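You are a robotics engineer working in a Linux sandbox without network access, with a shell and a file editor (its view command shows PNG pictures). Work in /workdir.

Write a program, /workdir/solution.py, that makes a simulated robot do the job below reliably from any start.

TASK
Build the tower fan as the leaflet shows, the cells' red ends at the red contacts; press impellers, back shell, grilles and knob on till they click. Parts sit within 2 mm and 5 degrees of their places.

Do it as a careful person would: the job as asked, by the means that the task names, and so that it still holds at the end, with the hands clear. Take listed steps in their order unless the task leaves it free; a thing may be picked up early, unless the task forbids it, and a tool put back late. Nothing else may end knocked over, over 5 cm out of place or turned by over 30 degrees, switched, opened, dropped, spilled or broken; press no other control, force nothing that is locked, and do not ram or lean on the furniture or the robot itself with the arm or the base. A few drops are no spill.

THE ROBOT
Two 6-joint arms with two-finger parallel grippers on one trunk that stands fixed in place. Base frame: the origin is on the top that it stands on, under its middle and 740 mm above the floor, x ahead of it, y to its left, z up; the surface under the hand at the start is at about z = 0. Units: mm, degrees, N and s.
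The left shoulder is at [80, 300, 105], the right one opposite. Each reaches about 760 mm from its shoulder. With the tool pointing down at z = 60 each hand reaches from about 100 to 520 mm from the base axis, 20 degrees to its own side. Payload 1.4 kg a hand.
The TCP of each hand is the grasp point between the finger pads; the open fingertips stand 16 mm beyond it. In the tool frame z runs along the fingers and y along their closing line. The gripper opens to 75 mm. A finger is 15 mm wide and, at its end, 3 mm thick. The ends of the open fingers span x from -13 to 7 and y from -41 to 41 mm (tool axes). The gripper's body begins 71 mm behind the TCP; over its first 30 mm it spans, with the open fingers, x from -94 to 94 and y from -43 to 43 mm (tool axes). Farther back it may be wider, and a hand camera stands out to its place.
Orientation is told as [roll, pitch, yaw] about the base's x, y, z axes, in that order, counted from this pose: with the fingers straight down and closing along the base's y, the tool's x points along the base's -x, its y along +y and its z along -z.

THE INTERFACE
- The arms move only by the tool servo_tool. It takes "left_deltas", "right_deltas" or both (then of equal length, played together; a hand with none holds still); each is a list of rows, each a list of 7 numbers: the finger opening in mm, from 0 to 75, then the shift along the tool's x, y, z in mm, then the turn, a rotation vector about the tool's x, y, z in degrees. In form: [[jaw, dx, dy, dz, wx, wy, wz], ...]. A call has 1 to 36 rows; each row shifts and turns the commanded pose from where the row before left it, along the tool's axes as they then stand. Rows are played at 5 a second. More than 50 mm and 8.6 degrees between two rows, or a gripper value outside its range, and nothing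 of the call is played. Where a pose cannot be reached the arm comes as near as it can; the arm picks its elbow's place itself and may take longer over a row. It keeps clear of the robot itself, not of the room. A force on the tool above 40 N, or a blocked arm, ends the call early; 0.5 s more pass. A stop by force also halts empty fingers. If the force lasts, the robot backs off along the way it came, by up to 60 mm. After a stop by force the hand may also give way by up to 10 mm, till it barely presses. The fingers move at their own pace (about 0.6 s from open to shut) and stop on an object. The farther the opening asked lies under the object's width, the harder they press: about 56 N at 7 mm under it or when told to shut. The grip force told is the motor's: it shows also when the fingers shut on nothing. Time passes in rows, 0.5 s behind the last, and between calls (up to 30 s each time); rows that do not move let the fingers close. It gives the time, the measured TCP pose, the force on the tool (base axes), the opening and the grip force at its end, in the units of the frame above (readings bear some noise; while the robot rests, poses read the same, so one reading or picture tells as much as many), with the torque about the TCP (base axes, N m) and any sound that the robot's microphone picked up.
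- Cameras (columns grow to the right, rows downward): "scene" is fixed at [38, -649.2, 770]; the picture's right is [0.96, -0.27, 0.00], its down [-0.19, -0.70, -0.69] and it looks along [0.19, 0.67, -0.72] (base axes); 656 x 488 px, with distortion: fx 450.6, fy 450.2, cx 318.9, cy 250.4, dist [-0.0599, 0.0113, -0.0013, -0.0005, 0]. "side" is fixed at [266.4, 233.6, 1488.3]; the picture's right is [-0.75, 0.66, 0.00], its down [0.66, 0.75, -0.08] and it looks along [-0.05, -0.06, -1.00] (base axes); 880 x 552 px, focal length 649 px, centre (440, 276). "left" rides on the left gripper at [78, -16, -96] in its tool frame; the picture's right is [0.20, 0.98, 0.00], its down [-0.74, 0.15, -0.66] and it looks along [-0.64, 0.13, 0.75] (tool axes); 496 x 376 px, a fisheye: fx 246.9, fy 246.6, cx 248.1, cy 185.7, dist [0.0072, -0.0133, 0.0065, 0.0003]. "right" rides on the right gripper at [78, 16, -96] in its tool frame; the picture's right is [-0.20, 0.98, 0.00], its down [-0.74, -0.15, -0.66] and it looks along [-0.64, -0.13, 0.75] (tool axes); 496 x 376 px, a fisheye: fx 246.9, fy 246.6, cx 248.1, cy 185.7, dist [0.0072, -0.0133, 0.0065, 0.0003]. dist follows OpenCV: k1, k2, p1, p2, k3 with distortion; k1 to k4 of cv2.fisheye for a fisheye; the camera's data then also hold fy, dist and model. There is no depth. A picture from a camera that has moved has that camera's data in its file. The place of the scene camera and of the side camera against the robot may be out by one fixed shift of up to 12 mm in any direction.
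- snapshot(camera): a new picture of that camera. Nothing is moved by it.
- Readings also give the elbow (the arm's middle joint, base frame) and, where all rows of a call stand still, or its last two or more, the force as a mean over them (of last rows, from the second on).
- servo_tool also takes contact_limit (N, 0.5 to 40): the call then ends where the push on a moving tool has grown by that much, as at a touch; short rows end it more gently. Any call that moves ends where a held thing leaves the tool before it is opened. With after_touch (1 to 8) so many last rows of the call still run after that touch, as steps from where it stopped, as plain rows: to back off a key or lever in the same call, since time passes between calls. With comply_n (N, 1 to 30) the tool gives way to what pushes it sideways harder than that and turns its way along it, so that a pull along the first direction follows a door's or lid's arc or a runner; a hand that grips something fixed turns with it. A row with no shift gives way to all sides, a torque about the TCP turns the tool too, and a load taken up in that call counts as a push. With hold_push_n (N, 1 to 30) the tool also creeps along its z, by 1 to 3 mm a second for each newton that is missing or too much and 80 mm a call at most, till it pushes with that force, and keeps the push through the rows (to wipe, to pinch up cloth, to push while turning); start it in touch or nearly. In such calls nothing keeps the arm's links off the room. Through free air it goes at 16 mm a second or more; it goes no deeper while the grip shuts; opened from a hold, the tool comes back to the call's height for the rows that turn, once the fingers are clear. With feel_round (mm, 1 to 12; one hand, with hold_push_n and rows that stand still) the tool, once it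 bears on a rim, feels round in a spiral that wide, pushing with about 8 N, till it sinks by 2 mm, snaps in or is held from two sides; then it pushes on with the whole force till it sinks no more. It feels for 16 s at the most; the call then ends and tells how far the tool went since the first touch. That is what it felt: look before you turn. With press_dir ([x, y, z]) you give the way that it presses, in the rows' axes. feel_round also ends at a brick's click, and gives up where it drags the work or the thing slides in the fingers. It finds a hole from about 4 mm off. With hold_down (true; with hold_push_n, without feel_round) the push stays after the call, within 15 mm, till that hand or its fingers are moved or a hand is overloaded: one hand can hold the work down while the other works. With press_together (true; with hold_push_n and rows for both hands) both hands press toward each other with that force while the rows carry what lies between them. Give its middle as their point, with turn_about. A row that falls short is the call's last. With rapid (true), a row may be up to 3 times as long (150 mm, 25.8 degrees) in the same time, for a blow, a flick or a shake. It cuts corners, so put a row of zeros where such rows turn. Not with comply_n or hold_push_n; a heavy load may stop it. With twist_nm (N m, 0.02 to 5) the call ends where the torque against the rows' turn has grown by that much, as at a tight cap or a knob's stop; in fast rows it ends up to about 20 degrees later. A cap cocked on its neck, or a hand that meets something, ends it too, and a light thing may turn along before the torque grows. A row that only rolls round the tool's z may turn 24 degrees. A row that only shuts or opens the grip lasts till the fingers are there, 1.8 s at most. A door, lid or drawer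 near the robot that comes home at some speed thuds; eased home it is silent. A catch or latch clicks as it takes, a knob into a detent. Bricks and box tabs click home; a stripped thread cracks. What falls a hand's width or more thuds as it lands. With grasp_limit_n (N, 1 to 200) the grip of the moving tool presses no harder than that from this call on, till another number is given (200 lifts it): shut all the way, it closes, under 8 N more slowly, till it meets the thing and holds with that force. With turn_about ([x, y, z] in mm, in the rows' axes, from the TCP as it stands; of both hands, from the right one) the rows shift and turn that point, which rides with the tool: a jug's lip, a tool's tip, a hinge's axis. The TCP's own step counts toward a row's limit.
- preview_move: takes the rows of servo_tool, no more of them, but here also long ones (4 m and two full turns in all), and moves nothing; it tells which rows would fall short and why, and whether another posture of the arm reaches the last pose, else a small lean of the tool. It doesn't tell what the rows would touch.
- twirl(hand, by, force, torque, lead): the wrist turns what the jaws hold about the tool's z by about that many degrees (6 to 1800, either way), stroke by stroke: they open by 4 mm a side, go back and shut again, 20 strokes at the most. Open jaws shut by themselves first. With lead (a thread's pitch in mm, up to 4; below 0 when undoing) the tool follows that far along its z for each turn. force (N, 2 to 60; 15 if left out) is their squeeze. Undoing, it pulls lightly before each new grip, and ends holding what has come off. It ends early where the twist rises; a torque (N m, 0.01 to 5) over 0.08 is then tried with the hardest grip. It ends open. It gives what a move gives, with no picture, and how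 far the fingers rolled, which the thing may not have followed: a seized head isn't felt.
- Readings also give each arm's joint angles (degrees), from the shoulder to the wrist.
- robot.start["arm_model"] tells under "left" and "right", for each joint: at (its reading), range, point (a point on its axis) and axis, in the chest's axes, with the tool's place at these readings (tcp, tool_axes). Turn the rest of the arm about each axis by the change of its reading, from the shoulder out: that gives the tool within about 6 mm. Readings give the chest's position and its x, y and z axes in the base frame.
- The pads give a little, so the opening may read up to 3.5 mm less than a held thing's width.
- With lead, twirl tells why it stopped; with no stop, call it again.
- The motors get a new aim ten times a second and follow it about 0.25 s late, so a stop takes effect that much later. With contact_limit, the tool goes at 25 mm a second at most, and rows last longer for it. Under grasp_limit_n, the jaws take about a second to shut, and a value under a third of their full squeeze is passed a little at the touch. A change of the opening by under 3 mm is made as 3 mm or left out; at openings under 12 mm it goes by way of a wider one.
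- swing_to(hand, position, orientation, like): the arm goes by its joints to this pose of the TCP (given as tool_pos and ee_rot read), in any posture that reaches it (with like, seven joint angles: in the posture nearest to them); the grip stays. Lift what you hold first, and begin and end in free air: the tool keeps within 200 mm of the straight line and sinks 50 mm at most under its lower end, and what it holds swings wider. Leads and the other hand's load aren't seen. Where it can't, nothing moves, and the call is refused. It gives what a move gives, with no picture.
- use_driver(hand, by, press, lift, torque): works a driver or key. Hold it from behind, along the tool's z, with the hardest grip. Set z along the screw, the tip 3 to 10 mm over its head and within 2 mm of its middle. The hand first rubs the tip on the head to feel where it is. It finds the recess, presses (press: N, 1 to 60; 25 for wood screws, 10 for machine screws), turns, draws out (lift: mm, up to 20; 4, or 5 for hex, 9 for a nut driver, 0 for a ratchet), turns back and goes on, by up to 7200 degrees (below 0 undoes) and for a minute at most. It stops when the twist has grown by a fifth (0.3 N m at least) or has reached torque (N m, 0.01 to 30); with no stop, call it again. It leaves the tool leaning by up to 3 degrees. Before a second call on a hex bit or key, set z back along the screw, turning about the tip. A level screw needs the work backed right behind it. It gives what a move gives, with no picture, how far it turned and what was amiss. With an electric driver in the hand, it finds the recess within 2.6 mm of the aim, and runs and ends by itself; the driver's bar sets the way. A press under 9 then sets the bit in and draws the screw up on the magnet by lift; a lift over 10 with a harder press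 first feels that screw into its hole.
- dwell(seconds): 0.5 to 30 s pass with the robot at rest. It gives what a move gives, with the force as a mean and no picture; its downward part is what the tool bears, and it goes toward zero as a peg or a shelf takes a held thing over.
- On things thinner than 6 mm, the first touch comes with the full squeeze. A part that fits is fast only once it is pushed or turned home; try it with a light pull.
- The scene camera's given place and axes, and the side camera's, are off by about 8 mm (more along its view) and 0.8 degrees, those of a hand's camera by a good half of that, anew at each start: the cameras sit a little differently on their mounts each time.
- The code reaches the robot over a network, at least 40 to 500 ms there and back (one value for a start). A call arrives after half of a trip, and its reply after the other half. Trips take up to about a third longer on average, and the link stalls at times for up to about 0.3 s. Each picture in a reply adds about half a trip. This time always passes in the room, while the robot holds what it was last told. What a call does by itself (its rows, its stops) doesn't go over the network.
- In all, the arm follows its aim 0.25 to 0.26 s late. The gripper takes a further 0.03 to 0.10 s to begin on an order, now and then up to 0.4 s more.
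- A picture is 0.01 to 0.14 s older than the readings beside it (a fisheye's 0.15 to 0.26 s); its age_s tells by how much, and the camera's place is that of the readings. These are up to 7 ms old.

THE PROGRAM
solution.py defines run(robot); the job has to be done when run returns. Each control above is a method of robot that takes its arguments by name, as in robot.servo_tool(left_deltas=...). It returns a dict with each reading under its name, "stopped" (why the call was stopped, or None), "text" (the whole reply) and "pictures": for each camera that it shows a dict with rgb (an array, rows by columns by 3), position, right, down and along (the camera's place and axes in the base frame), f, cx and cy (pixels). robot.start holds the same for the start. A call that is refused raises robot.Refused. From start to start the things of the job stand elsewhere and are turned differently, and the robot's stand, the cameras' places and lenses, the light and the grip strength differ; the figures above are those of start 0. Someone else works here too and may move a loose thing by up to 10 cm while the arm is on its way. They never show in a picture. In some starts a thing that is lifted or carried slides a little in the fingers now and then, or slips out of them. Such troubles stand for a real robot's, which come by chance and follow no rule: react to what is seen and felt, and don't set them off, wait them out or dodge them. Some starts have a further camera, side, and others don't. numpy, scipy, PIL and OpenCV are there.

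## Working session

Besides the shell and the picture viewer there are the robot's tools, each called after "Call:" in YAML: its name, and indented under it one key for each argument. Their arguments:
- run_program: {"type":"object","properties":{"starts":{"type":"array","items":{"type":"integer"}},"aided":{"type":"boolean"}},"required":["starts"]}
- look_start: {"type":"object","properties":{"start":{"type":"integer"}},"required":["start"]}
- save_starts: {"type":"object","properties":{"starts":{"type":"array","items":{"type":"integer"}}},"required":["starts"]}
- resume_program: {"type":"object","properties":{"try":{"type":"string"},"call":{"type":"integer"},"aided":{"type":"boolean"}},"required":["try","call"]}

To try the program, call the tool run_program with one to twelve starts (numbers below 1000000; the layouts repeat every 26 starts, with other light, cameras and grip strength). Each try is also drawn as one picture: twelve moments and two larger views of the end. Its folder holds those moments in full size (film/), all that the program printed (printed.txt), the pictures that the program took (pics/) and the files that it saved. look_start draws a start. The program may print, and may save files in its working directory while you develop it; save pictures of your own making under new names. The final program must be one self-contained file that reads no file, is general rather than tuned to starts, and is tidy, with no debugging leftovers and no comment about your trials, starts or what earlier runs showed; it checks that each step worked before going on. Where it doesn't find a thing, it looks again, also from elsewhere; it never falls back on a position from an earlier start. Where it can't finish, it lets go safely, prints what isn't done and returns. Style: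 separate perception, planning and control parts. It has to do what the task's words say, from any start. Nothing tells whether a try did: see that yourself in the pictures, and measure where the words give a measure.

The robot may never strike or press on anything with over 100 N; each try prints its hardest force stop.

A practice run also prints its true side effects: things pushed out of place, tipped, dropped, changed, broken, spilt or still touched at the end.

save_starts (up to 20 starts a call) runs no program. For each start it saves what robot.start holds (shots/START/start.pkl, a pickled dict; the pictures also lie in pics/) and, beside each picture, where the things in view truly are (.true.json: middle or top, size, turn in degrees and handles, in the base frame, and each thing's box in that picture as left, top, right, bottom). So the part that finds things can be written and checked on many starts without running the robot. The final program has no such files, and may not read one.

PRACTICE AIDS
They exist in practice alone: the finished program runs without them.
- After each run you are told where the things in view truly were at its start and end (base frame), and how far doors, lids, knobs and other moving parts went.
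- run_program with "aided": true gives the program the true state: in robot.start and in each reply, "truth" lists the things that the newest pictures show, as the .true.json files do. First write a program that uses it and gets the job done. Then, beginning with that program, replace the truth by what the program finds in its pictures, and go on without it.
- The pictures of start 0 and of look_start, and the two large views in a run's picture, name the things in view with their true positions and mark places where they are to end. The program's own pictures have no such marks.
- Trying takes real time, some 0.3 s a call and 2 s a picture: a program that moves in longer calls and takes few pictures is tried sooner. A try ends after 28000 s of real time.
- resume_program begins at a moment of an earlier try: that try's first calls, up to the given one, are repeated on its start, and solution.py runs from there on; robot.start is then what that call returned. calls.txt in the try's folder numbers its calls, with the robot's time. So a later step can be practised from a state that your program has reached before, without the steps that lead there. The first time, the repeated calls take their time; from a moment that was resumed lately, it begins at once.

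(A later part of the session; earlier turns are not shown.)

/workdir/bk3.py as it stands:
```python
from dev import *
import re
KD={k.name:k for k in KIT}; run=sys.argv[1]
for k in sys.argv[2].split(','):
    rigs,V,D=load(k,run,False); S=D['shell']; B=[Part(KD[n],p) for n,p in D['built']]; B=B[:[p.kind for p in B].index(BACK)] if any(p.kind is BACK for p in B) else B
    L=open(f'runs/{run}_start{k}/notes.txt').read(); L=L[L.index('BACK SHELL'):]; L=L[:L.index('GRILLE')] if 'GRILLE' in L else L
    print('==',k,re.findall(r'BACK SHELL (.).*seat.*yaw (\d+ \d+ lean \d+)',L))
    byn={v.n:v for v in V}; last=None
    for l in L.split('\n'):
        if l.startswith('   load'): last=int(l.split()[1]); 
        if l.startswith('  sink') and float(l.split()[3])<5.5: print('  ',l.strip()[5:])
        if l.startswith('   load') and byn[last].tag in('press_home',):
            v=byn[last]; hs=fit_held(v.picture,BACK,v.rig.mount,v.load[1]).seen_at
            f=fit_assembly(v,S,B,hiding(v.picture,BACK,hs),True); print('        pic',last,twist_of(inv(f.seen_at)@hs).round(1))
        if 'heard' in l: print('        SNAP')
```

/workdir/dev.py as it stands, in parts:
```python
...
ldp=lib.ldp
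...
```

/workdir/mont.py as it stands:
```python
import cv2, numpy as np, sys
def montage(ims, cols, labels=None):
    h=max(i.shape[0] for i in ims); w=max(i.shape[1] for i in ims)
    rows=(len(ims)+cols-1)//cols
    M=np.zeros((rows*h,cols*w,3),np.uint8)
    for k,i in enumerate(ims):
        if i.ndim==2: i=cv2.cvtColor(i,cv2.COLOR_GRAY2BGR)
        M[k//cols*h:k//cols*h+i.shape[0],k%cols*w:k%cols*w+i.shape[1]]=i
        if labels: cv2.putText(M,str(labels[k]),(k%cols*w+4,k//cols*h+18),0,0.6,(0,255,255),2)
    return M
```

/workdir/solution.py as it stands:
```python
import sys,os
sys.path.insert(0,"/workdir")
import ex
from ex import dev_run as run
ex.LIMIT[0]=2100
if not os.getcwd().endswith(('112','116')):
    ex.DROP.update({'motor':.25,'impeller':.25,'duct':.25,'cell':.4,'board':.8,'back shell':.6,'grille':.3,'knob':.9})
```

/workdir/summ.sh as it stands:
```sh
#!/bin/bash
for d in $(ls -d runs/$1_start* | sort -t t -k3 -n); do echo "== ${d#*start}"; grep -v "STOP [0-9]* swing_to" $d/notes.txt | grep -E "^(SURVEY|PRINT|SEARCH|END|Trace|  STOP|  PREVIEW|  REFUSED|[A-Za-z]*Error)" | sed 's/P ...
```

```bash
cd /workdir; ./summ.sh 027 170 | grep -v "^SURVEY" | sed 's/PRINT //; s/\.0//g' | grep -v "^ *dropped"
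```

```text
== 112
SEARCH motor 23 calls
The fan is built.
END t 1185.60 calls 858 pics 172 cpu 145
== 116
the back shell does not go in.
The fan is built.
END t 1827.30 calls 1235 pics 214 cpu 202
== 130
DROP impeller row 18 tcp [310.6 4.6 84.3] w 00 [([361, 59, 49], 20)]
Not done, as no impeller is to be seen. Still to be built in: impeller, duct, cell, board, back shell, grille, knob.
END t 859.80 calls 448 pics 91 cpu 173
== 131
DROP motor row 20 tcp [337.1 115.4 106.7] w 00 [([313, 164, 25], 90)]
STOP 223 servo_tool {'stopped': 'stopped in row 14 (left hand): the arm was blocked; the commanded pose is now the measured one', 't': 415.4, "left joints allow a turn 
Not done, as no motor is to be seen. Still to be built in: motor, impeller, duct, cell, board, back shell, grille, knob.
END t 7260 calls 364 pics 69 cpu 160
== 137
DROP motor row 8 tcp [225.2 -34 102.7] w 00 [([213, 3, 26], 18)]
Not done, as no motor is to be seen. Still to be built in: motor, impeller, duct, cell, board, back shell, grille, knob.
END t 857.90 calls 428 pics 79 cpu 209
== 139
DROP duct row 6 tcp [343.4 -241.3 96.3] w 00 [([356, -282, 13], 0)]
SEARCH duct 4 calls
DROP board row 18 tcp [282 313.3 82.2] w 00 [([255, 340, 26], 0)]
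SEARCH board 4 calls
DROP knob row 7 tcp [175.1 6.2 110.5] w 00 [([135, -29, 8], 180)]
SEARCH knob 7 calls
the knob has slid in the fingers.
the knob is not where it was.
SEARCH knob 4 calls
3  the knob does not go in.
the knob has slid in the fingers.
Traceback (most recent call last):
SystemError: cutoff
END t 2102.40 calls 1451 pics 261 cpu 201
== 143
DROP impeller row 1 tcp [360.7 490.1 105.9] w 00 [([356, 487, 7], 0)]
SEARCH impeller 4 calls
DROP duct row 2 tcp [181 -60.9 92.5] w 00 [([162, -93, 13], 0)]
DROP duct row 10 tcp [318.4 -136.1 102.8] w 00 [([162, -93, 13], 0), ([332, -188, 20], 18)]
SEARCH duct 7 calls
Not done, as no duct is to be seen. Still to be built in: duct, cell, board, back shell, grille, knob.
END t 11920 calls 627 pics 122 cpu 201
== 145
DROP motor row 5 tcp [188 323.7 100.1] w 00 [([206, 341, 20], 0)]
SEARCH motor 4 calls
DROP duct row 1 tcp [403.8 -269 112] w 00 [([414, -272, 13], 0)]
DROP cell row 1 tcp [352.8 318.7 78] w 00 [([346, 332, 9], 0)]
DROP cell row 1 tcp [350.2 337.5 90.2] w 00 [([341, 325, 9], 57)]
SEARCH cell 4 calls
DROP board row 1 tcp [105.3 -70.9 80] w 00 [([94, -78, 26], 0)]
SEARCH board 7 calls
DROP back shell row 7 tcp [258.1 385.1 109.7] w 00 [([233, 403, 21], 0)]
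SEARCH back shell 56 calls
The fan is built.
END t 1585.40 calls 1130 pics 203 cpu 211
== 149
DROP motor row 24 tcp [316 74.4 99.6] w 00 [([330, 77, 29], 76)]
the motor is not where it was.
DROP motor row 2 tcp [370.4 325.3 102.3] w 00 [([367, 357, 20], 0), ([330, 77, 29], 76)]
SEARCH motor 4 calls
Not done, as no motor is to be seen. Still to be built in: motor, impeller, duct, cell, board, back shell, grille, knob.
END t 867.90 calls 396 pics 75 cpu 173
== 151
DROP impeller row 2 tcp [304.6 406.3 79.7] w 00 [([303, 428, 7], 0)]
DROP impeller row 13 tcp [254.4 385 83.8] w 00 [([247, 407, 7], 0)]
the impeller is not where it was.
DROP duct row 13 tcp [297.2 78.2 110.8] w 00 [([313, 26, 16], 8)]
Not done, as no duct is to be seen. Still to be built in: duct, cell, board, back shell, grille, knob.
END t 1077.90 calls 659 pics 128 cpu 199
== 153
DROP motor row 12 tcp [298.3 319.1 146.8] w 00 [([269, 359, 20], 0)]
the motor is not where it was.
2 SEARCH motor 7 calls
DROP impeller row 5 tcp [470.5 232.2 80.2] w 00 [([486, 284, 7], 0)]
DROP duct row 1 tcp [207.9 -347.9 77.4] w 00 [([215, -349, 13], 0)]
DROP duct row 14 tcp [312.6 -255.9 96.3] w 00 [([364, -281, 13], 0), ([215, -349, 13], 0)]
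SEARCH duct 4 calls
DROP cell row 4 tcp [279.9 90.6 87.9] w 00 [([275, 134, 9], 8)]
DROP cell row 7 tcp [296.5 61.9 89] w 00 [([284, 83, 24], 45)]
Not done, as no cell is to be seen. Still to be built in: cell, board, back shell, grille, knob.
END t 1623.10 calls 957 pics 167 cpu 315
== 154
the left hand has come down on something.
the motor is not where it was.
SEARCH motor 7 calls
DROP motor row 1 tcp [174.9 182.5 88] w 00 [([173, 185, 20], 0)]
SEARCH motor 4 calls
DROP duct row 1 tcp [483.3 -153.4 88.8] w 00 [([496, -197, 13], 0)]
DROP duct row 13 tcp [273.8 -75.4 108.6] w 00 [([496, -197, 13], 0), ([274, -104, 13], 0)]
SEARCH duct 4 calls
DROP board row 4 tcp [152.5 81.1 82.2] w 00 [([152, 73, 26], 0)]
SEARCH board 4 calls
DROP back shell row 5 tcp [334 126.6 132.7] w 00 [([390, 141, 21], 0)]
SEARCH back shell 7 calls
DROP grille row 2 tcp [486.6 -259.3 91.2] w 00 [([485, -318, 6], 0)]
SEARCH grille 7 calls
DROP grille row 4 tcp [479.3 -269.6 102.3] w 00 [([495, -320, 6], 0)]
SEARCH grille 4 calls
DROP knob row 10 tcp [404.5 38.3 101.3] w 00 [([410, 8, 8], 0)]
SEARCH knob 4 calls
The fan is built.
END t 1858.80 calls 1254 pics 219 cpu 212
```

```bash
cd /workdir && export OMP_NUM_THREADS=1 && python3 bk3.py 027 116,112,139,145,154 2>&1 | cut -c1-120; awk '/^DUCT/{f=1} f' runs/027_start116/notes.txt | grep -E "^(DUCT|BOARD|BACK|  DONE)" | cut -c1-140 | head -12;  awk '/^BACK/{f=1} f' runs/027_start116/notes.txt | grep -v "swing_to\|press" | head -48 | cut -c1-110
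```

```text
== 116 [('R', '180 180 lean 0'), ('R', '180 180 lean 16')]
   4 h 4.21 9.50 [-1.2 1.3 4.2 0.1 -0.3 -0.1] [-2.7 -4.8 7.1]
   4 h 4.21 9.05 [-1.2 -0.8 4.2 -0.3 0.7 0.2] [-1.8 -2.9 6.8]
   4 h 3.89 11.56 [-0.1 -0.3 3.9 -1.1 -0.7 -0.2] [-1.5 -3.8 6.6]
   4 h 3.50 8.60 [-0.6 0.3 3.5 -0.5 0.7 -0.0] [-3.4 -4.0 8.1]
        pic 808 [-1.7 -0.6  4.6 -0.7  1.2  0. ]
   4 h 4.15 7.33 [-1.3 -0.2 4.2 0.3 0.3 0.0] [-1.9 -2.8 7.3]
   7 h 2.23 9.27 [1.6 0.1 2.2 0.3 -0.1 -0.1] [1.4 2.2 11.6]
        pic 853 [ 0.7 -0.9  4.1  0.3  0.5  0. ]
   4 h 4.02 11.13 [0.6 0.5 4.0 -0.1 -1.0 -0.2] [-1.4 -1.8 7.7]
   4 h 2.91 8.55 [0.9 0.0 2.9 0.0 0.1 -0.1] [-0.5 -1.5 10.0]
        pic 923 [-1.4 -0.7  4.2 -0.3  0.5  0. ]
   6 h -0.89 4.61 [3.2 -1.0 -0.9 -0.1 -0.8 -0.2] [0.3 0.1 10.7]
   4 h 3.76 11.22 [-0.2 0.0 3.8 -0.2 -0.0 -0.0] [-3.7 -3.9 7.3]
   4 h 4.07 9.87 [0.0 -0.1 4.1 -0.5 0.0 0.0] [-3.2 -4.9 5.8]
   4 h 4.37 8.92 [0.3 0.6 4.4 -0.1 -0.2 -0.1] [-5.1 -4.5 6.7]
   4 h 4.49 11.56 [0.2 0.0 4.5 -0.4 -0.1 0.0] [-3.0 -2.5 7.9]
   4 h 3.63 9.28 [-1.1 0.1 3.6 -1.1 -0.1 -0.2] [-3.0 -3.8 6.5]
   4 h 0.87 9.94 [0.6 -0.0 0.9 0.1 0.0 0.1] [0.3 0.5 12.1]
        SNAP
        pic 1080 [-0.3 -0.3  1.1  0.3  0.1 -0.1]
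== 112 [('R', '180 180 lean 0')]
   2 h 0.97 10.71 [-0.9 -0.1 1.0 0.2 0.2 -0.0] [1.6 3.7 6.7]
        SNAP
        pic 701 [-0.3 -0.7  1.4 -0.2  0.2  0. ]
== 139 [('L', '0 0 lean 0')]
   3 h 0.98 9.54 [1.1 0.2 1.0 -0.0 -0.2 -0.1] [1.3 -1.6 9.9]
        SNAP
        pic 720 [-0.3  0.1  1.3 -0.1 -0.4 -0.3]
== 145 [('L', '0 0 lean 0'), ('L', '0 0 lean 16')]
   5 h 0.57 8.08 [-0.7 -0.7 0.6 -0.1 0.2 -0.0] [1.6 0.5 14.2]
   4 h 3.34 8.98 [-0.7 -0.6 3.3 0.2 -0.0 0.1] [1.7 -4.9 8.4]
        SNAP
        pic 928 [ 1.4  1.3  0.3  0.2 -0.2 -0.4]
== 154 [('L', '0 0 lean 16'), ('L', '0 0 lean 0')]
   4 h 2.30 9.30 [-0.5 -0.3 2.3 0.3 0.2 -0.1] [-0.2 -1.6 13.3]
        pic 939 [ 0.5 -0.4  3.3 -0.9  0.9 -0.8]
   4 h 3.74 8.33 [0.8 -1.0 3.7 -0.3 -0.3 -0.1] [2.1 -6.0 9.7]
   4 h 3.11 10.32 [-0.5 -1.5 3.1 -1.6 0.9 -0.0] [-3.7 2.8 7.2]
        pic 969 [ 1.3 -1.4  4.1 -1.6  1.2  0. ]
   2 h 0.19 7.76 [2.3 0.1 0.2 0.2 -0.5 -0.0] [-0.7 -0.6 3.2]
        SNAP
        pic 988 [ 1.5  0.3  0.5 -0.2 -0.3 -0.2]
DUCT R [306.1 -387.3 0.0] -> seat [-0.5 0.0] yaw 345 180 lean 0 roll 0.00  ease 20 ck 419 t 727
  DONE 0.88 1.00 [-0.3 0.1 0.4 -0.2 0.1 -0.0] [-1.2 0.0 13.7] z[37.0, 63.0] tilt 0 yaw 113.0
DUCT R [124.8 -444.1 0.0] -> seat [61.5 0.0] yaw 270 180 lean 0 roll 0.00  ease 20 ck 453 t 773
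  DONE 0.84 1.00 [-0.3 -0.2 -0.0 -0.2 0.4 0.0] [-0.4 0.9 13.7] z[37.0, 63.0] tilt 0 yaw -171.0
DUCT R [475.7 -475.3 0.0] -> seat [123.5 0.0] yaw 255 180 lean 0 roll 0.00  ease 19 ck 495 t 835
  DONE 0.81 1.00 [0.2 0.5 0.9 -0.0 0.2 0.0] [1.3 0.8 13.7] z[37.0, 63.0] tilt 0 yaw -147.0
  DONE 0.96 0.93 [-0.7 -0.2 -0.9 0.0 1.2 -0.0] [-1.0 -0.5 9.1] z[21.0, 38.0] tilt 0 yaw -90.0
  DONE 0.93 1.00 [-0.4 -0.6 -0.3 0.1 1.2 0.1] [-0.6 -2.4 9.1] z[21.0, 38.0] tilt 0 yaw -90.0
BOARD R [334.9 -295.6 0.0] -> seat [-131.5 0.0] yaw 180 180 lean 0 roll 0.00  ease 20 ck 637 t 1040
  DONE 0.75 1.00 [0.3 0.3 -0.2 0.2 0.1 0.2] [0.9 1.0 26.0] z[22.0, 73.0] tilt 0 yaw -90.0
BACK SHELL R [387.1 -94.9 0.0] -> seat [0.0 0.0] yaw 180 180 lean 0 roll 0.00  ease 20 ck 706 t 1133
BACK SHELL R [385.8 -98.1 0.0] -> seat [0.0 0.0] yaw 180 180 lean 16 roll 0.00  ease 11 ck 944 t 1450
BACK SHELL R [387.1 -94.9 0.0] -> seat [0.0 0.0] yaw 180 180 lean 0 roll 0.00  ease 20 ck 706 t 1133
  seen [386.3 -93.8 0.4] truth [1.2 0.8 21.0] z[0.0, 43.0] tilt 0 yaw -92.0
  seen [387.0 -95.0 0.2] truth [-0.0 0.0 21.0] z[0.0, 43.0] tilt 0 yaw -92.0
  lower 2 [-0.3 -0.6 -0.1] [-0.4 0.0 1.4]
   load 720 w 59.30 0.75 0.46 [-0.3 0.6 0.5 0.4 0.3 -0.1]
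   load 724 w 59.30 0.69 0.46 [-0.4 0.3 0.7 -0.3 0.3 -0.1]
   asm 0.75 113 [1.1 0.7 1.2 0.0 -0.2 -0.0] 
  settle 0 [0.1 -1.7 0.3 -0.5 0.3 0.0]
   load 729 w 59.30 0.70 0.46 [-0.1 0.3 0.1 -0.0 -0.1 0.1]
   asm 0.62 152 [-0.1 0.4 0.2 -0.0 -0.4 0.0] 
   trim 4 [-0.1 1.3 0.7] [-0.0 -0.2 -0.1]
   load 734 w 59.30 0.70 0.46 [-0.3 0.5 0.3 0.0 0.2 -0.1]
   asm 0.74 167 [-0.1 0.7 -0.0 0.0 -0.3 -0.1] 
  sink 1 h 9.87 18.34 [-0.6 -0.2 9.9 0.7 1.0 0.0] [-0.9 -2.0 0.8]
   load 736 w 59.30 0.80 0.46 [-0.0 0.2 -0.0 -0.2 -0.3 0.1]
   asm 0.86 238 [0.1 0.9 0.3 0.0 -0.5 -0.2] 
   trim 3 [1.5 0.2 -0.9] [-0.3 0.0 0.1]
   load 740 w 59.30 0.71 0.46 [-0.2 0.4 0.1 0.0 0.0 -0.0]
   asm 0.83 207 [-0.8 0.3 0.3 0.0 -0.2 -0.2] 
   trim 3 [-0.8 1.0 0.1] [-0.1 -0.4 0.2]
   load 744 w 59.30 0.74 0.47 [-0.1 0.3 0.1 -0.1 -0.1 0.0]
   asm 0.89 215 [0.1 0.7 0.7 0.2 -0.3 -0.2] 
   trim 1 [0.4 -1.3 -0.1] [0.3 -0.4 -0.2]
   load 746 w 59.30 0.79 0.46 [0.0 0.1 -0.1 -0.2 -0.4 0.2]
   asm 0.86 217 [-0.4 0.3 0.4 0.1 -0.3 -0.2] 
   trim 10 [0.1 0.2 -0.8] [-0.6 -0.7 0.2]
  sink 4 h 4.21 9.50 [-1.2 1.3 4.2 0.1 -0.3 -0.1] [-2.7 -4.8 7.1]
   load 764 w 59.30 0.73 0.46 [-0.3 0.5 0.2 0.0 0.3 -0.0]
   asm 0.83 211 [-0.2 0.3 0.1 0.0 -0.2 -0.3] 
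   trim 4 [-0.7 0.4 0.6] [-0.3 -0.1 0.1]
   load 769 w 59.30 0.75 0.46 [-0.3 0.5 0.3 0.1 0.4 -0.0]
   asm 0.87 223 [-0.1 0.6 0.1 0.0 -0.3 -0.1] 
   trim 2 [0.2 -0.1 0.7] [-0.2 -0.0 0.2]
   load 772 w 59.30 0.76 0.46 [-0.3 0.4 0.2 0.0 0.2 0.0]
   asm 0.85 214 [-0.2 0.6 0.1 0.0 -0.2 -0.2] 
  sink 4 h 4.21 9.05 [-1.2 -0.8 4.2 -0.3 0.7 0.2] [-1.8 -2.9 6.8]
   load 779 w 59.30 0.72 0.46 [-0.2 0.5 0.2 0.1 0.3 -0.0]
   asm 0.83 213 [-0.3 0.1 0.3 0.0 -0.3 -0.1] 
  sink 4 h 3.89 11.56 [-0.1 -0.3 3.9 -1.1 -0.7 -0.2] [-1.5 -3.8 6.6]
   load 787 w 59.30 0.76 0.46 [-0.5 0.2 -0.1 -0.2 0.8 0.1]
   asm 0.88 225 [-0.2 0.1 -0.0 -0.0 -0.3 -0.1] 
   trim 8 [0.1 1.3 -0.5] [-0.1 -0.1 0.0]
   load 796 w 59.30 0.76 0.46 [-0.5 0.3 -0.1 -0.1 0.8 0.1]
   asm 0.88 212 [0.1 0.0 0.1 0.0 -0.3 -0.2] 
  sink 4 h 3.50 8.60 [-0.6 0.3 3.5 -0.5 0.7 -0.0] [-3.4 -4.0 8.1]
   load 808 w 59.30 0.77 0.46 [-0.5 0.2 0.0 -0.3 0.9 0.1]
   asm 0.96 235 [-1.1 -0.5 -0.5 0.0 -0.2 -0.0] 
   load 812 w 59.30 0.78 0.46 [-0.6 0.4 0.0 -0.1 1.1 0.0]
```

```bash
cd /workdir && cat > t.py <<'E'
from dev import *
D=ldp('runs/027_start131/log.pkl')
for c in D['calls']:
    if 219<=c['n']<=226:
        r=c['reply']; print(c['n'],c['name'],c['tag'],c['rows'],r.get('left_tool_pos'),r.get('left_joint angles'),r.get('left_ft_force'),r.get('right_tool_pos'), c.get('aim'))
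E
python3 t.py | cut -c1-260; grep -h "blocked" runs/02[3-7]*/notes.txt runs/026*/printed.txt | cut -c1-160
```

```text
219 snapshot look_further 0 None None None None None
220 swing_to look_further 0 [434.3, 160.0, 120.8] [24.6, 32.0, 0.0, 64.0, 79.5, 89.0, -46.2] [-0.6, -0.1, -0.1] [141.0, -445.0, 139.3] None
222 servo_tool look_further 36 [187.5, 439.0, 156.2] [-50.9, -13.1, 0.0, 108.3, 79.9, 90.8, 17.9] [1.9, 1.7, 2.4] [141.0, -445.0, 139.1] None
223 servo_tool look_further 34 [112.4, 479.7, 156.3] [-82.0, -15.9, 0.0, 110.5, 80.6, 91.3, 43.9] [-0.9, 0.5, 0.3] [140.9, -444.7, 139.1] None
224 swing_to look_further 0 [112.3, 479.6, 156.3] [-82.0, -15.9, 0.0, 110.5, 80.6, 91.3, 43.7] [-0.1, 0.1, 0.3] [140.9, -444.7, 139.1] [-132.45  -17.86  119.73   77.54   91.95   88.38]
225 swing_to look_further 0 [112.3, 479.6, 156.3] [-82.0, -15.9, 0.0, 110.5, 80.6, 91.3, 43.7] [-0.1, 0.1, 0.7] [140.9, -444.7, 139.1] None
  STOP 223 servo_tool {'stopped': 'stopped in row 14 (left hand): the arm was blocked; the commanded pose is now the measured one', 't': 415.4, "left joints all
```

```bash
cd /workdir && cp best_026.py solution.py && cmp best_026.py fan.py && wc solution.py && python3 -c "import ast;ast.parse(open('solution.py').read())" && ls
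```

```text
  2228  13667 106413 solution.py
__pycache__
aimfit.py
best_026.py
bias.py
bk.py
bk2.py
bk3.py
build.sh
cache
cellx.py
cellx2.py
cellx3.py
cl.py
cz.py
dev.py
ed.py
endv.py
endw.py
ex.py
fan.py
hv.py
i1.pkl
i2.pkl
ins.py
lib.py
low.py
mont.py
o1.txt
o2.txt
old
pics
plantest.py
plot.py
probe.py
probe_b.pkl
pt0.txt
pt1.txt
pt2.txt
runs
seq.py
shells.pkl
shots
sol_dev.py
sol_survey.py
solution.py
src
src_bak_018
src_bak_019
src_bak_025
src_bak_026
start0
stops.py
summ.sh
sv.py
t.py
t1.py
truths.py
v
why.py
z.py
```

```bash
cd /workdir && wc -l src/*.py && cat src/n_job.py
```

```text
    99 src/a_head.py
    75 src/b_kin.py
   118 src/c_pic.py
   193 src/d_shapes.py
   109 src/e_fit.py
    99 src/f_rig.py
   148 src/g_find.py
   301 src/h_world.py
   200 src/k_plan.py
   238 src/l_grasp.py
   221 src/m_arm.py
   427 src/n_job.py
  2228 total
# ================================================= control: moving and looking about

SCAN = np.array([[10, 7, 95, 72, 60, 95], [-14, 8, 84, 74, 79, 85], [20, 8, 92, 75, 90, 20], [-4, 10, 90, 84, 106, -32],
                 [14, -12, 125, 83, 138, -80], [29, -13, 127, 74, 136, -103]], float)


class Workplace:
    """Both arms, and what they know of the room."""

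    def __init__(self, robot):
        self.world = World()
        self.arms = [Arm(robot, hand) for hand in SIDES]
        self.rigs = [arm.rig for arm in self.arms]
        self.parked = set()

    def arm_of(self, rig):
        return self.arms[self.rigs.index(rig)]

    @contextlib.contextmanager
    def minding(self, rig, tool):
        """Remembers a pose of the tool if the step that goes there doesn't work."""
        try:
            yield
        except Trouble as trouble:
            self.world.mishaps.append((rig, tool, 0.3 if isinstance(trouble, Displaced) else 1.0))
            raise

    def cross(self, arm, goal, jaw, rest):
        arm.aim_here()
        hand = hand_balls(arm.side, round(max(jaw or 0, arm.width)))
        if arm.load:
            hand = np.vstack([hand, load_balls(arm.load.part.kind, arm.load.held)])
        step = 3 if arm.load else 5.5
        paths = [] if goal is None else routes(Space(self.world, arm.rig), arm.angles, goal, hand, step)
        path = next(filter(arm.reaches, itertools.islice(paths, 5)), None)
        if path is None:
            raise Trouble(f'the {arm.hand} arm has no way to its place')
        arm.follow(path, jaw, rest)

    def park(self, arm):
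        if arm not in self.parked:
            self.cross(arm, arm.rig.angles(parking(self.world, arm.side)[0], 0), None, 0)
            self.parked.add(arm)

    def travel(self, arm, goal, jaw=None):
        """Takes an arm to link angles, with the other arm out of its way."""
        for other in self.arms:
            if other is not arm:
                self.park(other)
        self.parked.discard(arm)
        self.cross(arm, goal, jaw, 2)

    def survey(self):
        """Looks over the table with both hands, finds the parts, and calibrates the arms on them."""
        world = self.world
        for arm in self.arms:
            arm.aim_here()
        for turn in (0, 8, 16):
            if world.shell is None:
                for arm in self.arms:
                    self.scan(arm, SCAN - (turn, turn / 2, 0, 0, 0, 0))
                world.shell = find_shell(world.views, front_outline, SHELL_TOP)
        if world.shell is None:
            raise Impasse('the front shell is not to be seen')
        world.draw_map()
        self.calibrate_on_shell(True)
        self.calibrate_on_shell(False)
        for arm in self.arms:
            world.views += self.views_of_shell(arm)
        sightings = self.calibrate_on_shell(False)
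        for _ in range(2):
            world.start_over()
            for view in world.views:
                world.take_stock(view)
            calibrate_on_parts(world, self.rigs, sightings)
        world.draw_map()
        for _ in range(6):
            if any(world.lacks(kind) for kind in KIT):
                self.look_further()

    def scan(self, arm, postures):
        """Looks round from high up, and sees from the fingers, open and shut, how the camera sits on the hand."""
        views = []
        for count, goal in enumerate(postures):
            path = [lifted(arm.rig, angles, 125) for angles in between(arm.angles, goal, 6)]
            arm.follow(path + [goal], 0 if count % 2 else 75, rest=2)
            views.append(arm.snapshot())
        arm.rig.learn_mount([view.picture for view in views[:5]])
        for view in views:
            hide_hand(view.picture, arm.rig.mount)
        self.world.views += views

    def views_of_shell(self, arm):
        views = []
        for goal in shell_views(self.world, arm.rig):
            with contextlib.suppress(Trouble):
                self.travel(arm, goal, 0)
                views.append(arm.look())
        return views

    def calibrate_on_shell(self, widely):
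        world = self.world
        sightings = [(view, 'shell', fit) for view in world.views
                     for fit in [sight_front_shell(view, world.shell, widely)] if fit]
        places = {'shell': world.shell}
        calibrate(self.rigs, places, sightings, 5)
        world.shell = places['shell']
        return sightings

    def look_further(self):
        """Looks where parts are likeliest to lie unseen."""
        rig, goal = best_view(self.world, self.rigs)
        with contextlib.suppress(Trouble), self.minding(rig, rig.tool(goal)):
            self.travel(self.arm_of(rig), goal, 0)
            view = self.arm_of(rig).look()
            self.world.seek_back_shell([view])
            self.world.take_stock(view)

    def search(self, kind):
        """Looks from place to place till a loose part of a kind is known."""
        for _ in range(30):
            if self.world.of_kind(kind):
                return
            self.look_further()
        raise Impasse(f'no {kind.name} is to be seen')


# ================================================================== control: the job

NUDGES = [(0, 0), (0, 0), (1.2, 0), (-1.2, 0), (0, 1), (0, -1), (2.4, 0), (-2.4, 0)]
CRADLE_LIFTS = (2.0, 3.3)                               # a cell in its cradle is taken higher, over the slot's walls
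POISE = 4.5                                             # a part is lined up this far over an entry
SEATED = 2.6                                            # a part that is no higher over its seat has gone in


@dataclass
class Load:
    """A held part, with its pose in the tool's frame as it was gripped and as it was last seen."""
    part: Part
    grasp: Grasp
    gripped: np.ndarray
    held: np.ndarray


class Builder(Workplace):
    """Takes the parts one by one and builds them in."""

    def __init__(self, robot):
        super().__init__(robot)
        self.shell = None                               # the front shell's pose as the working arm last saw it
        self.misfits = []                               # the kind of each part that did not go in

    def build(self):
        self.survey()
        for kind, count in KIT.items():
            for _ in range(7 + 5 * count):
                if free_seats(self.world, kind) and self.misfits.count(kind) < 4:
                    self.search(kind)
                    try:
                        self.advance(kind)
                    except Trouble as trouble:
                        print(f'Trying again: {trouble}.')
                        self.recover()
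            if free_seats(self.world, kind):
                raise Impasse(f'the {kind.name} could not be built in')

    def advance(self, kind):
        """Builds in a part of a kind, or moves it to where it can be taken for that."""
        plan = plan_next(self.world, self.rigs, kind)
        if plan is None:
            for part in self.world.of_kind(kind):
                self.world.lose(part, part.pose)
            raise Trouble(f'no arm can take the {kind.name} where it seems to lie')
        rig, arm = plan.take.rig, self.arm_of(plan.take.rig)
        with self.minding(rig, plan.take.tool(grasp_frame(kind, plan.part.pose))):
            self.take(arm, plan.part, plan.take)
        with self.minding(rig, plan.put.tool(self.world.shell @ plan.frame if plan.seated else plan.frame)):
            if plan.seated:
                self.insert(arm, plan)
                self.check_seated(arm, plan)
            else:
                self.put_down(arm, plan.put, plan.frame)

    def recover(self):
        """Gets the hands free and clear after a step that did not work."""
        for arm in self.arms:
            for _ in range(4):
                with contextlib.suppress(Trouble):
                    self.clear(arm)
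                    break
            else:
                raise Impasse(f'the {arm.hand} hand does not get clear')

    def clear(self, arm):
        if arm.load and arm.width < arm.load.grasp.width - 7:
            self.world.lose(arm.load.part, levelled(arm.tool, 0))
            arm.load = None
        if arm not in self.parked and arm.tool[2, 3] < 115:
            arm.rise(min(55, 120 - arm.tool[2, 3]))
        if arm.load:
            self.put_down(arm, arm.load.grasp, grasp_frame(arm.load.part.kind, arm.load.part.pose))

    def finish(self):
        for arm in self.arms:
            with contextlib.suppress(Trouble):
                self.clear(arm)
            with contextlib.suppress(Trouble):
                self.park(arm)

    # ------------------------------------------------------------ on the table

    def take(self, arm, part, grasp):
        """Grasps a part that lies on the table, and lifts it."""
        kind, planned = part.kind, grasp_frame(part.kind, part.pose)
        self.travel(arm, stance(arm.rig, raised(grasp.tool(planned), HOVER)), grasp.opening)
        view = arm.look()
        self.world.take_stock(view)
        seen, tool = self.aim_at(view, part, grasp, planned, 18)
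        fresh = rated_on_table(Space(self.world, arm.rig, part), grasp, grasp_frame(kind, part.pose))
        if fresh is None or fresh.ease < min(grasp.ease - 10, EASY):
            raise Displaced(f'there is less room round the {kind.name} than it seemed')
        arm.go_straight(raised(tool, APPROACH), 15)
        seen, tool = self.aim_at(arm.look(), part, grasp, planned, 4)
        for lift in CRADLE_LIFTS if part.pose[2, 3] > 0 else (0,):
            arm.lower(raised(tool, lift), 1.1 if kind is CELL else 2)
            held = inv(arm.tool) @ seen @ grasp.rolled
            held[1, 3] = 0
            if arm.grips(grasp.width):
                break
            arm.rise(10)
        else:
            raise Trouble(f'the fingers do not shut on the {kind.name}')
        arm.load = Load(part, grasp, held, held)
        self.world.loose.remove(part)
        arm.rise(25)
        self.sight_load(arm, arm.look())

    def aim_at(self, view, part, grasp, planned, doubt):
        """A loose part's pose as a view shows it, and the tool's pose on it."""
        seen = locate(view, part, doubt) if part in self.world.loose else None
        if seen is None:
            self.world.lose(part, part.pose)
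            raise Displaced(f'the {part.kind.name} is not where it was')
        part.pose = levelled(seen, lying_height(part.kind, seen))
        frame = grasp_frame(part.kind, seen)
        shift = twist_of(inv(planned) @ frame)
        if norm(shift[:2]) > 20 or abs(shift[5]) > 10:
            raise Displaced(f'the {part.kind.name} has moved')
        return seen, grasp.tool(frame)

    def put_down(self, arm, grasp, frame):
        """Puts the held part down at a frame on the table."""
        load = arm.load
        self.travel(arm, stance(arm.rig, raised(grasp.placing(load.held, frame), 35)))
        self.sight_load(arm, arm.look())
        tool = grasp.placing(load.held, frame)
        arm.go_straight(raised(tool, 7), 10)
        self.sink(arm, tool, -1.5)
        load.part.pose = levelled(arm.tool @ load.held @ inv(grasp.rolled), frame[2, 3])
        self.world.loose.append(load.part)
        self.let_go(arm, grasp.opening)

    def sink(self, arm, tool, low, entry=math.inf):
        """Lowers the held part in light steps toward a pose of the tool, till it is that low over it or stops.

        Down to the height entry only the shoulder turns, which keeps the part best in line. Gives the height.
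        """
        held, stalls = arm.load.held, 0
        height = ((arm.tool - tool) @ held)[2, 3]
        while height > low and stalls < 3:
            if height > entry - 1.5 > 0:
                arm.follow([arm.dipped(held, max(4, height - entry + 2.5))], rest=2, free=False, force=2.5 * stalls)
            else:
                arm.go_straight(raised(tool, height - 4), 2.5, False, 2.5 * stalls)
            height, before = ((arm.tool - tool) @ held)[2, 3], height
            stalls = stalls + 1 if before - height < 1 else 0
        return height

    def let_go(self, arm, jaw):
        kind = arm.load.part.kind
        arm.grip(jaw)
        arm.load = None
        arm.rise(max(40, max(top for *_, top in kind.bodies) - HANDLING[kind].height + 15))

    def sight_load(self, arm, view):
        """Updates the pose of the held part, which may have slid in the fingers, from a view."""
        load, kind = arm.load, arm.load.part.kind
        if arm.width < load.grasp.width - 7:
            raise Displaced(f'the {kind.name} has slipped out')
        load.held = arm.rig.mount @ fit_held(view.picture, kind, arm.rig.mount, load.gripped).seen_at

    # ------------------------------------------------------------ in the shell

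    def insert(self, arm, plan):
        """Lowers the held part into its seat and presses it home. Where it catches, it tries a little aside."""
        kind, how = plan.part.kind, HANDLING[plan.part.kind]
        self.shell = self.world.shell
        self.travel(arm, stance(arm.rig, raised(self.seating(arm, plan), how.clear + 12)))
        self.sight_both(arm)
        slide = inv(arm.load.gripped) @ arm.load.held
        if slide[2, 3] < -4.5 or tilt_of(slide) > 4:
            raise Displaced(f'the {kind.name} has slid in the fingers')
        tool = raised(self.over_entry(arm, plan, how.entries[0]), how.clear - how.entries[0] - POISE)
        arm.go_straight(tool, 5)
        arm.settle(tool)
        arm.clicked = False
        for entry in how.entries:
            if not any(self.lead_in(arm, plan, entry, nudge) for nudge in NUDGES):
                self.misfits.append(kind)
                raise Trouble(f'the {kind.name} does not go in')

    def seating(self, arm, plan, nudge=(0, 0)):
        """The tool's pose that brings the held part to its seat, moved by a nudge."""
        return plan.put.placing(arm.load.held, self.shell @ flat(*nudge) @ plan.frame)

    def over_entry(self, arm, plan, entry, nudge=(0, 0)):
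        """The tool's pose a little over an entry, so tilted that the shoulder brings the part level to its last one."""
        last = HANDLING[plan.part.kind].entries[-1]
        return arm.poised(arm.load.held, raised(self.seating(arm, plan, nudge), last), entry - last + POISE)

    def sight_assembly(self, arm, view):
        """Updates the front shell's pose from a view. Tells whether that shows it."""
        world, hidden, covered = self.world, view.picture.hidden, False
        if arm.load:
            hidden = hiding(view.picture, arm.load.part.kind, inv(arm.rig.mount) @ arm.load.held)
            covered = arm.load.part.kind is BACK
        fit = fit_assembly(view, world.shell, world.built, hidden, covered)
        if fit.matched < 20 or fit.support < (0.45 if covered else 0.6):
            return False
        self.shell = view.camera @ fit.seen_at
        world.shell = moved(world.shell, twist_of(inv(world.shell) @ self.shell) * (0.2, 0.2, 0, 0, 0, 0.2))
        return True

    def sight_both(self, arm):
        view = arm.look()
        self.sight_load(arm, view)
        self.sight_assembly(arm, view)

    def lead_in(self, arm, plan, entry, nudge):
        """Brings the held part down past an entry and, if that is its last, home. Tells whether that worked."""
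        how = HANDLING[plan.part.kind]
        self.line_up(arm, plan, entry, nudge)
        tool = self.seating(arm, plan, nudge)
        if entry == how.entries[-1]:
            height = self.sink(arm, tool, 1, entry)
            worked = (height < SEATED + how.clicks or arm.clicked) and self.press_home(arm, plan)
        else:
            height = self.sink(arm, tool, entry - 2, entry)
            worked = height < entry - 2
        if not worked:
            arm.go_straight(raised(tool, max(entry + 8.5, height + 5)), 6, False)
            arm.aim_here()
        return worked

    def line_up(self, arm, plan, entry, nudge):
        """Brings the held part closely over an entry, moved by a nudge."""
        kind, how = plan.part.kind, HANDLING[plan.part.kind]
        span = max(math.hypot(x, y) + radius for x, y, radius, _ in kind.bodies) if how.across else 0
        for _ in range(4):
            self.hover(arm, self.over_entry(arm, plan, entry, nudge))
            self.sight_both(arm)
            held = arm.load.held @ flat(0, 0, how.mouth)
            frame = raised(self.seating(arm, plan, nudge), entry) @ held
            if norm(arm.miss(held, frame, span)) < how.slack:
                return
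            arm.trim(held, frame, span, 0.75 * how.slack)

    def hover(self, arm, tool):
        """Comes down to a pose of the tool, unless the hand is near it."""
        off = (arm.tool - tool) @ arm.load.held[:, 3]
        astray = norm(off[:2]) > 6 or norm(rotvec(inv(tool) @ arm.tool)[:2]) > 1.5
        if off[2] < (2.5 if astray else -2.5):
            arm.go_straight(raised(tool, 4), 6, False)
        if astray or abs(off[2]) > 2.5:
            arm.go_straight(tool, 6)

    def press_home(self, arm, plan):
        """Presses the held part down; one that clicks, harder and harder till it does. Tells whether it is home."""
        clicks = HANDLING[plan.part.kind].clicks
        for force in (14, 18, 22, 26, 30, 33) if clicks else (5,):
            if not arm.clicked:
                arm.press(force)
        arm.relax()
        self.sight_both(arm)
        return arm.clicked if clicks else ((arm.tool - self.seating(arm, plan)) @ arm.load.held)[2, 3] < SEATED

    def check_seated(self, arm, plan):
        """Lets go of a part that has gone in, and looks whether it sits in its place. If not, grips it again."""
        kind, how, world, load, tool = plan.part.kind, HANDLING[plan.part.kind], self.world, arm.load, arm.tool
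        yaw = yaw_of(plan.frame if how.across else inv(self.shell) @ tool @ load.held)
        part = Part(kind, flat(*plan.frame[:3, 3], yaw))
        world.built.append(part)
        self.let_go(arm, arm.width + how.release)
        for rise in (0, 15, 15):
            if rise:
                arm.rise(rise)
            view = arm.look()
            shell_seen = self.sight_assembly(arm, view)
            if shell_seen and sits(view, self.shell, part, world.built):
                return
        if not shell_seen:
            raise Impasse('the front shell has left its place')
        if how.clicks or not self.grip_again(arm, load, tool):
            raise Impasse(f'the {kind.name} does not sit in its place')
        world.built.remove(part)
        self.misfits.append(kind)
        raise Trouble(f'the {kind.name} sat askew')

    def grip_again(self, arm, load, tool):
        """Goes back to a pose of the tool where a part was let go. Tells whether the hand holds it again."""
        with contextlib.suppress(Trouble):
            arm.go_straight(raised(tool, APPROACH), 15)
            arm.lower(tool, 2.5)
            if arm.grips(load.grasp.width):
                arm.load = load
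        return arm.load is load


def run(robot):
    builder = Builder(robot)
    try:
        builder.build()
        print('The fan is built.')
    except (Impasse, robot.Refused) as impasse:
        left = ', '.join(kind.name for kind in KIT if free_seats(builder.world, kind))
        print(f'Not done, as {impasse}. Still to be built in: {left or "nothing"}.')
    builder.finish()
```

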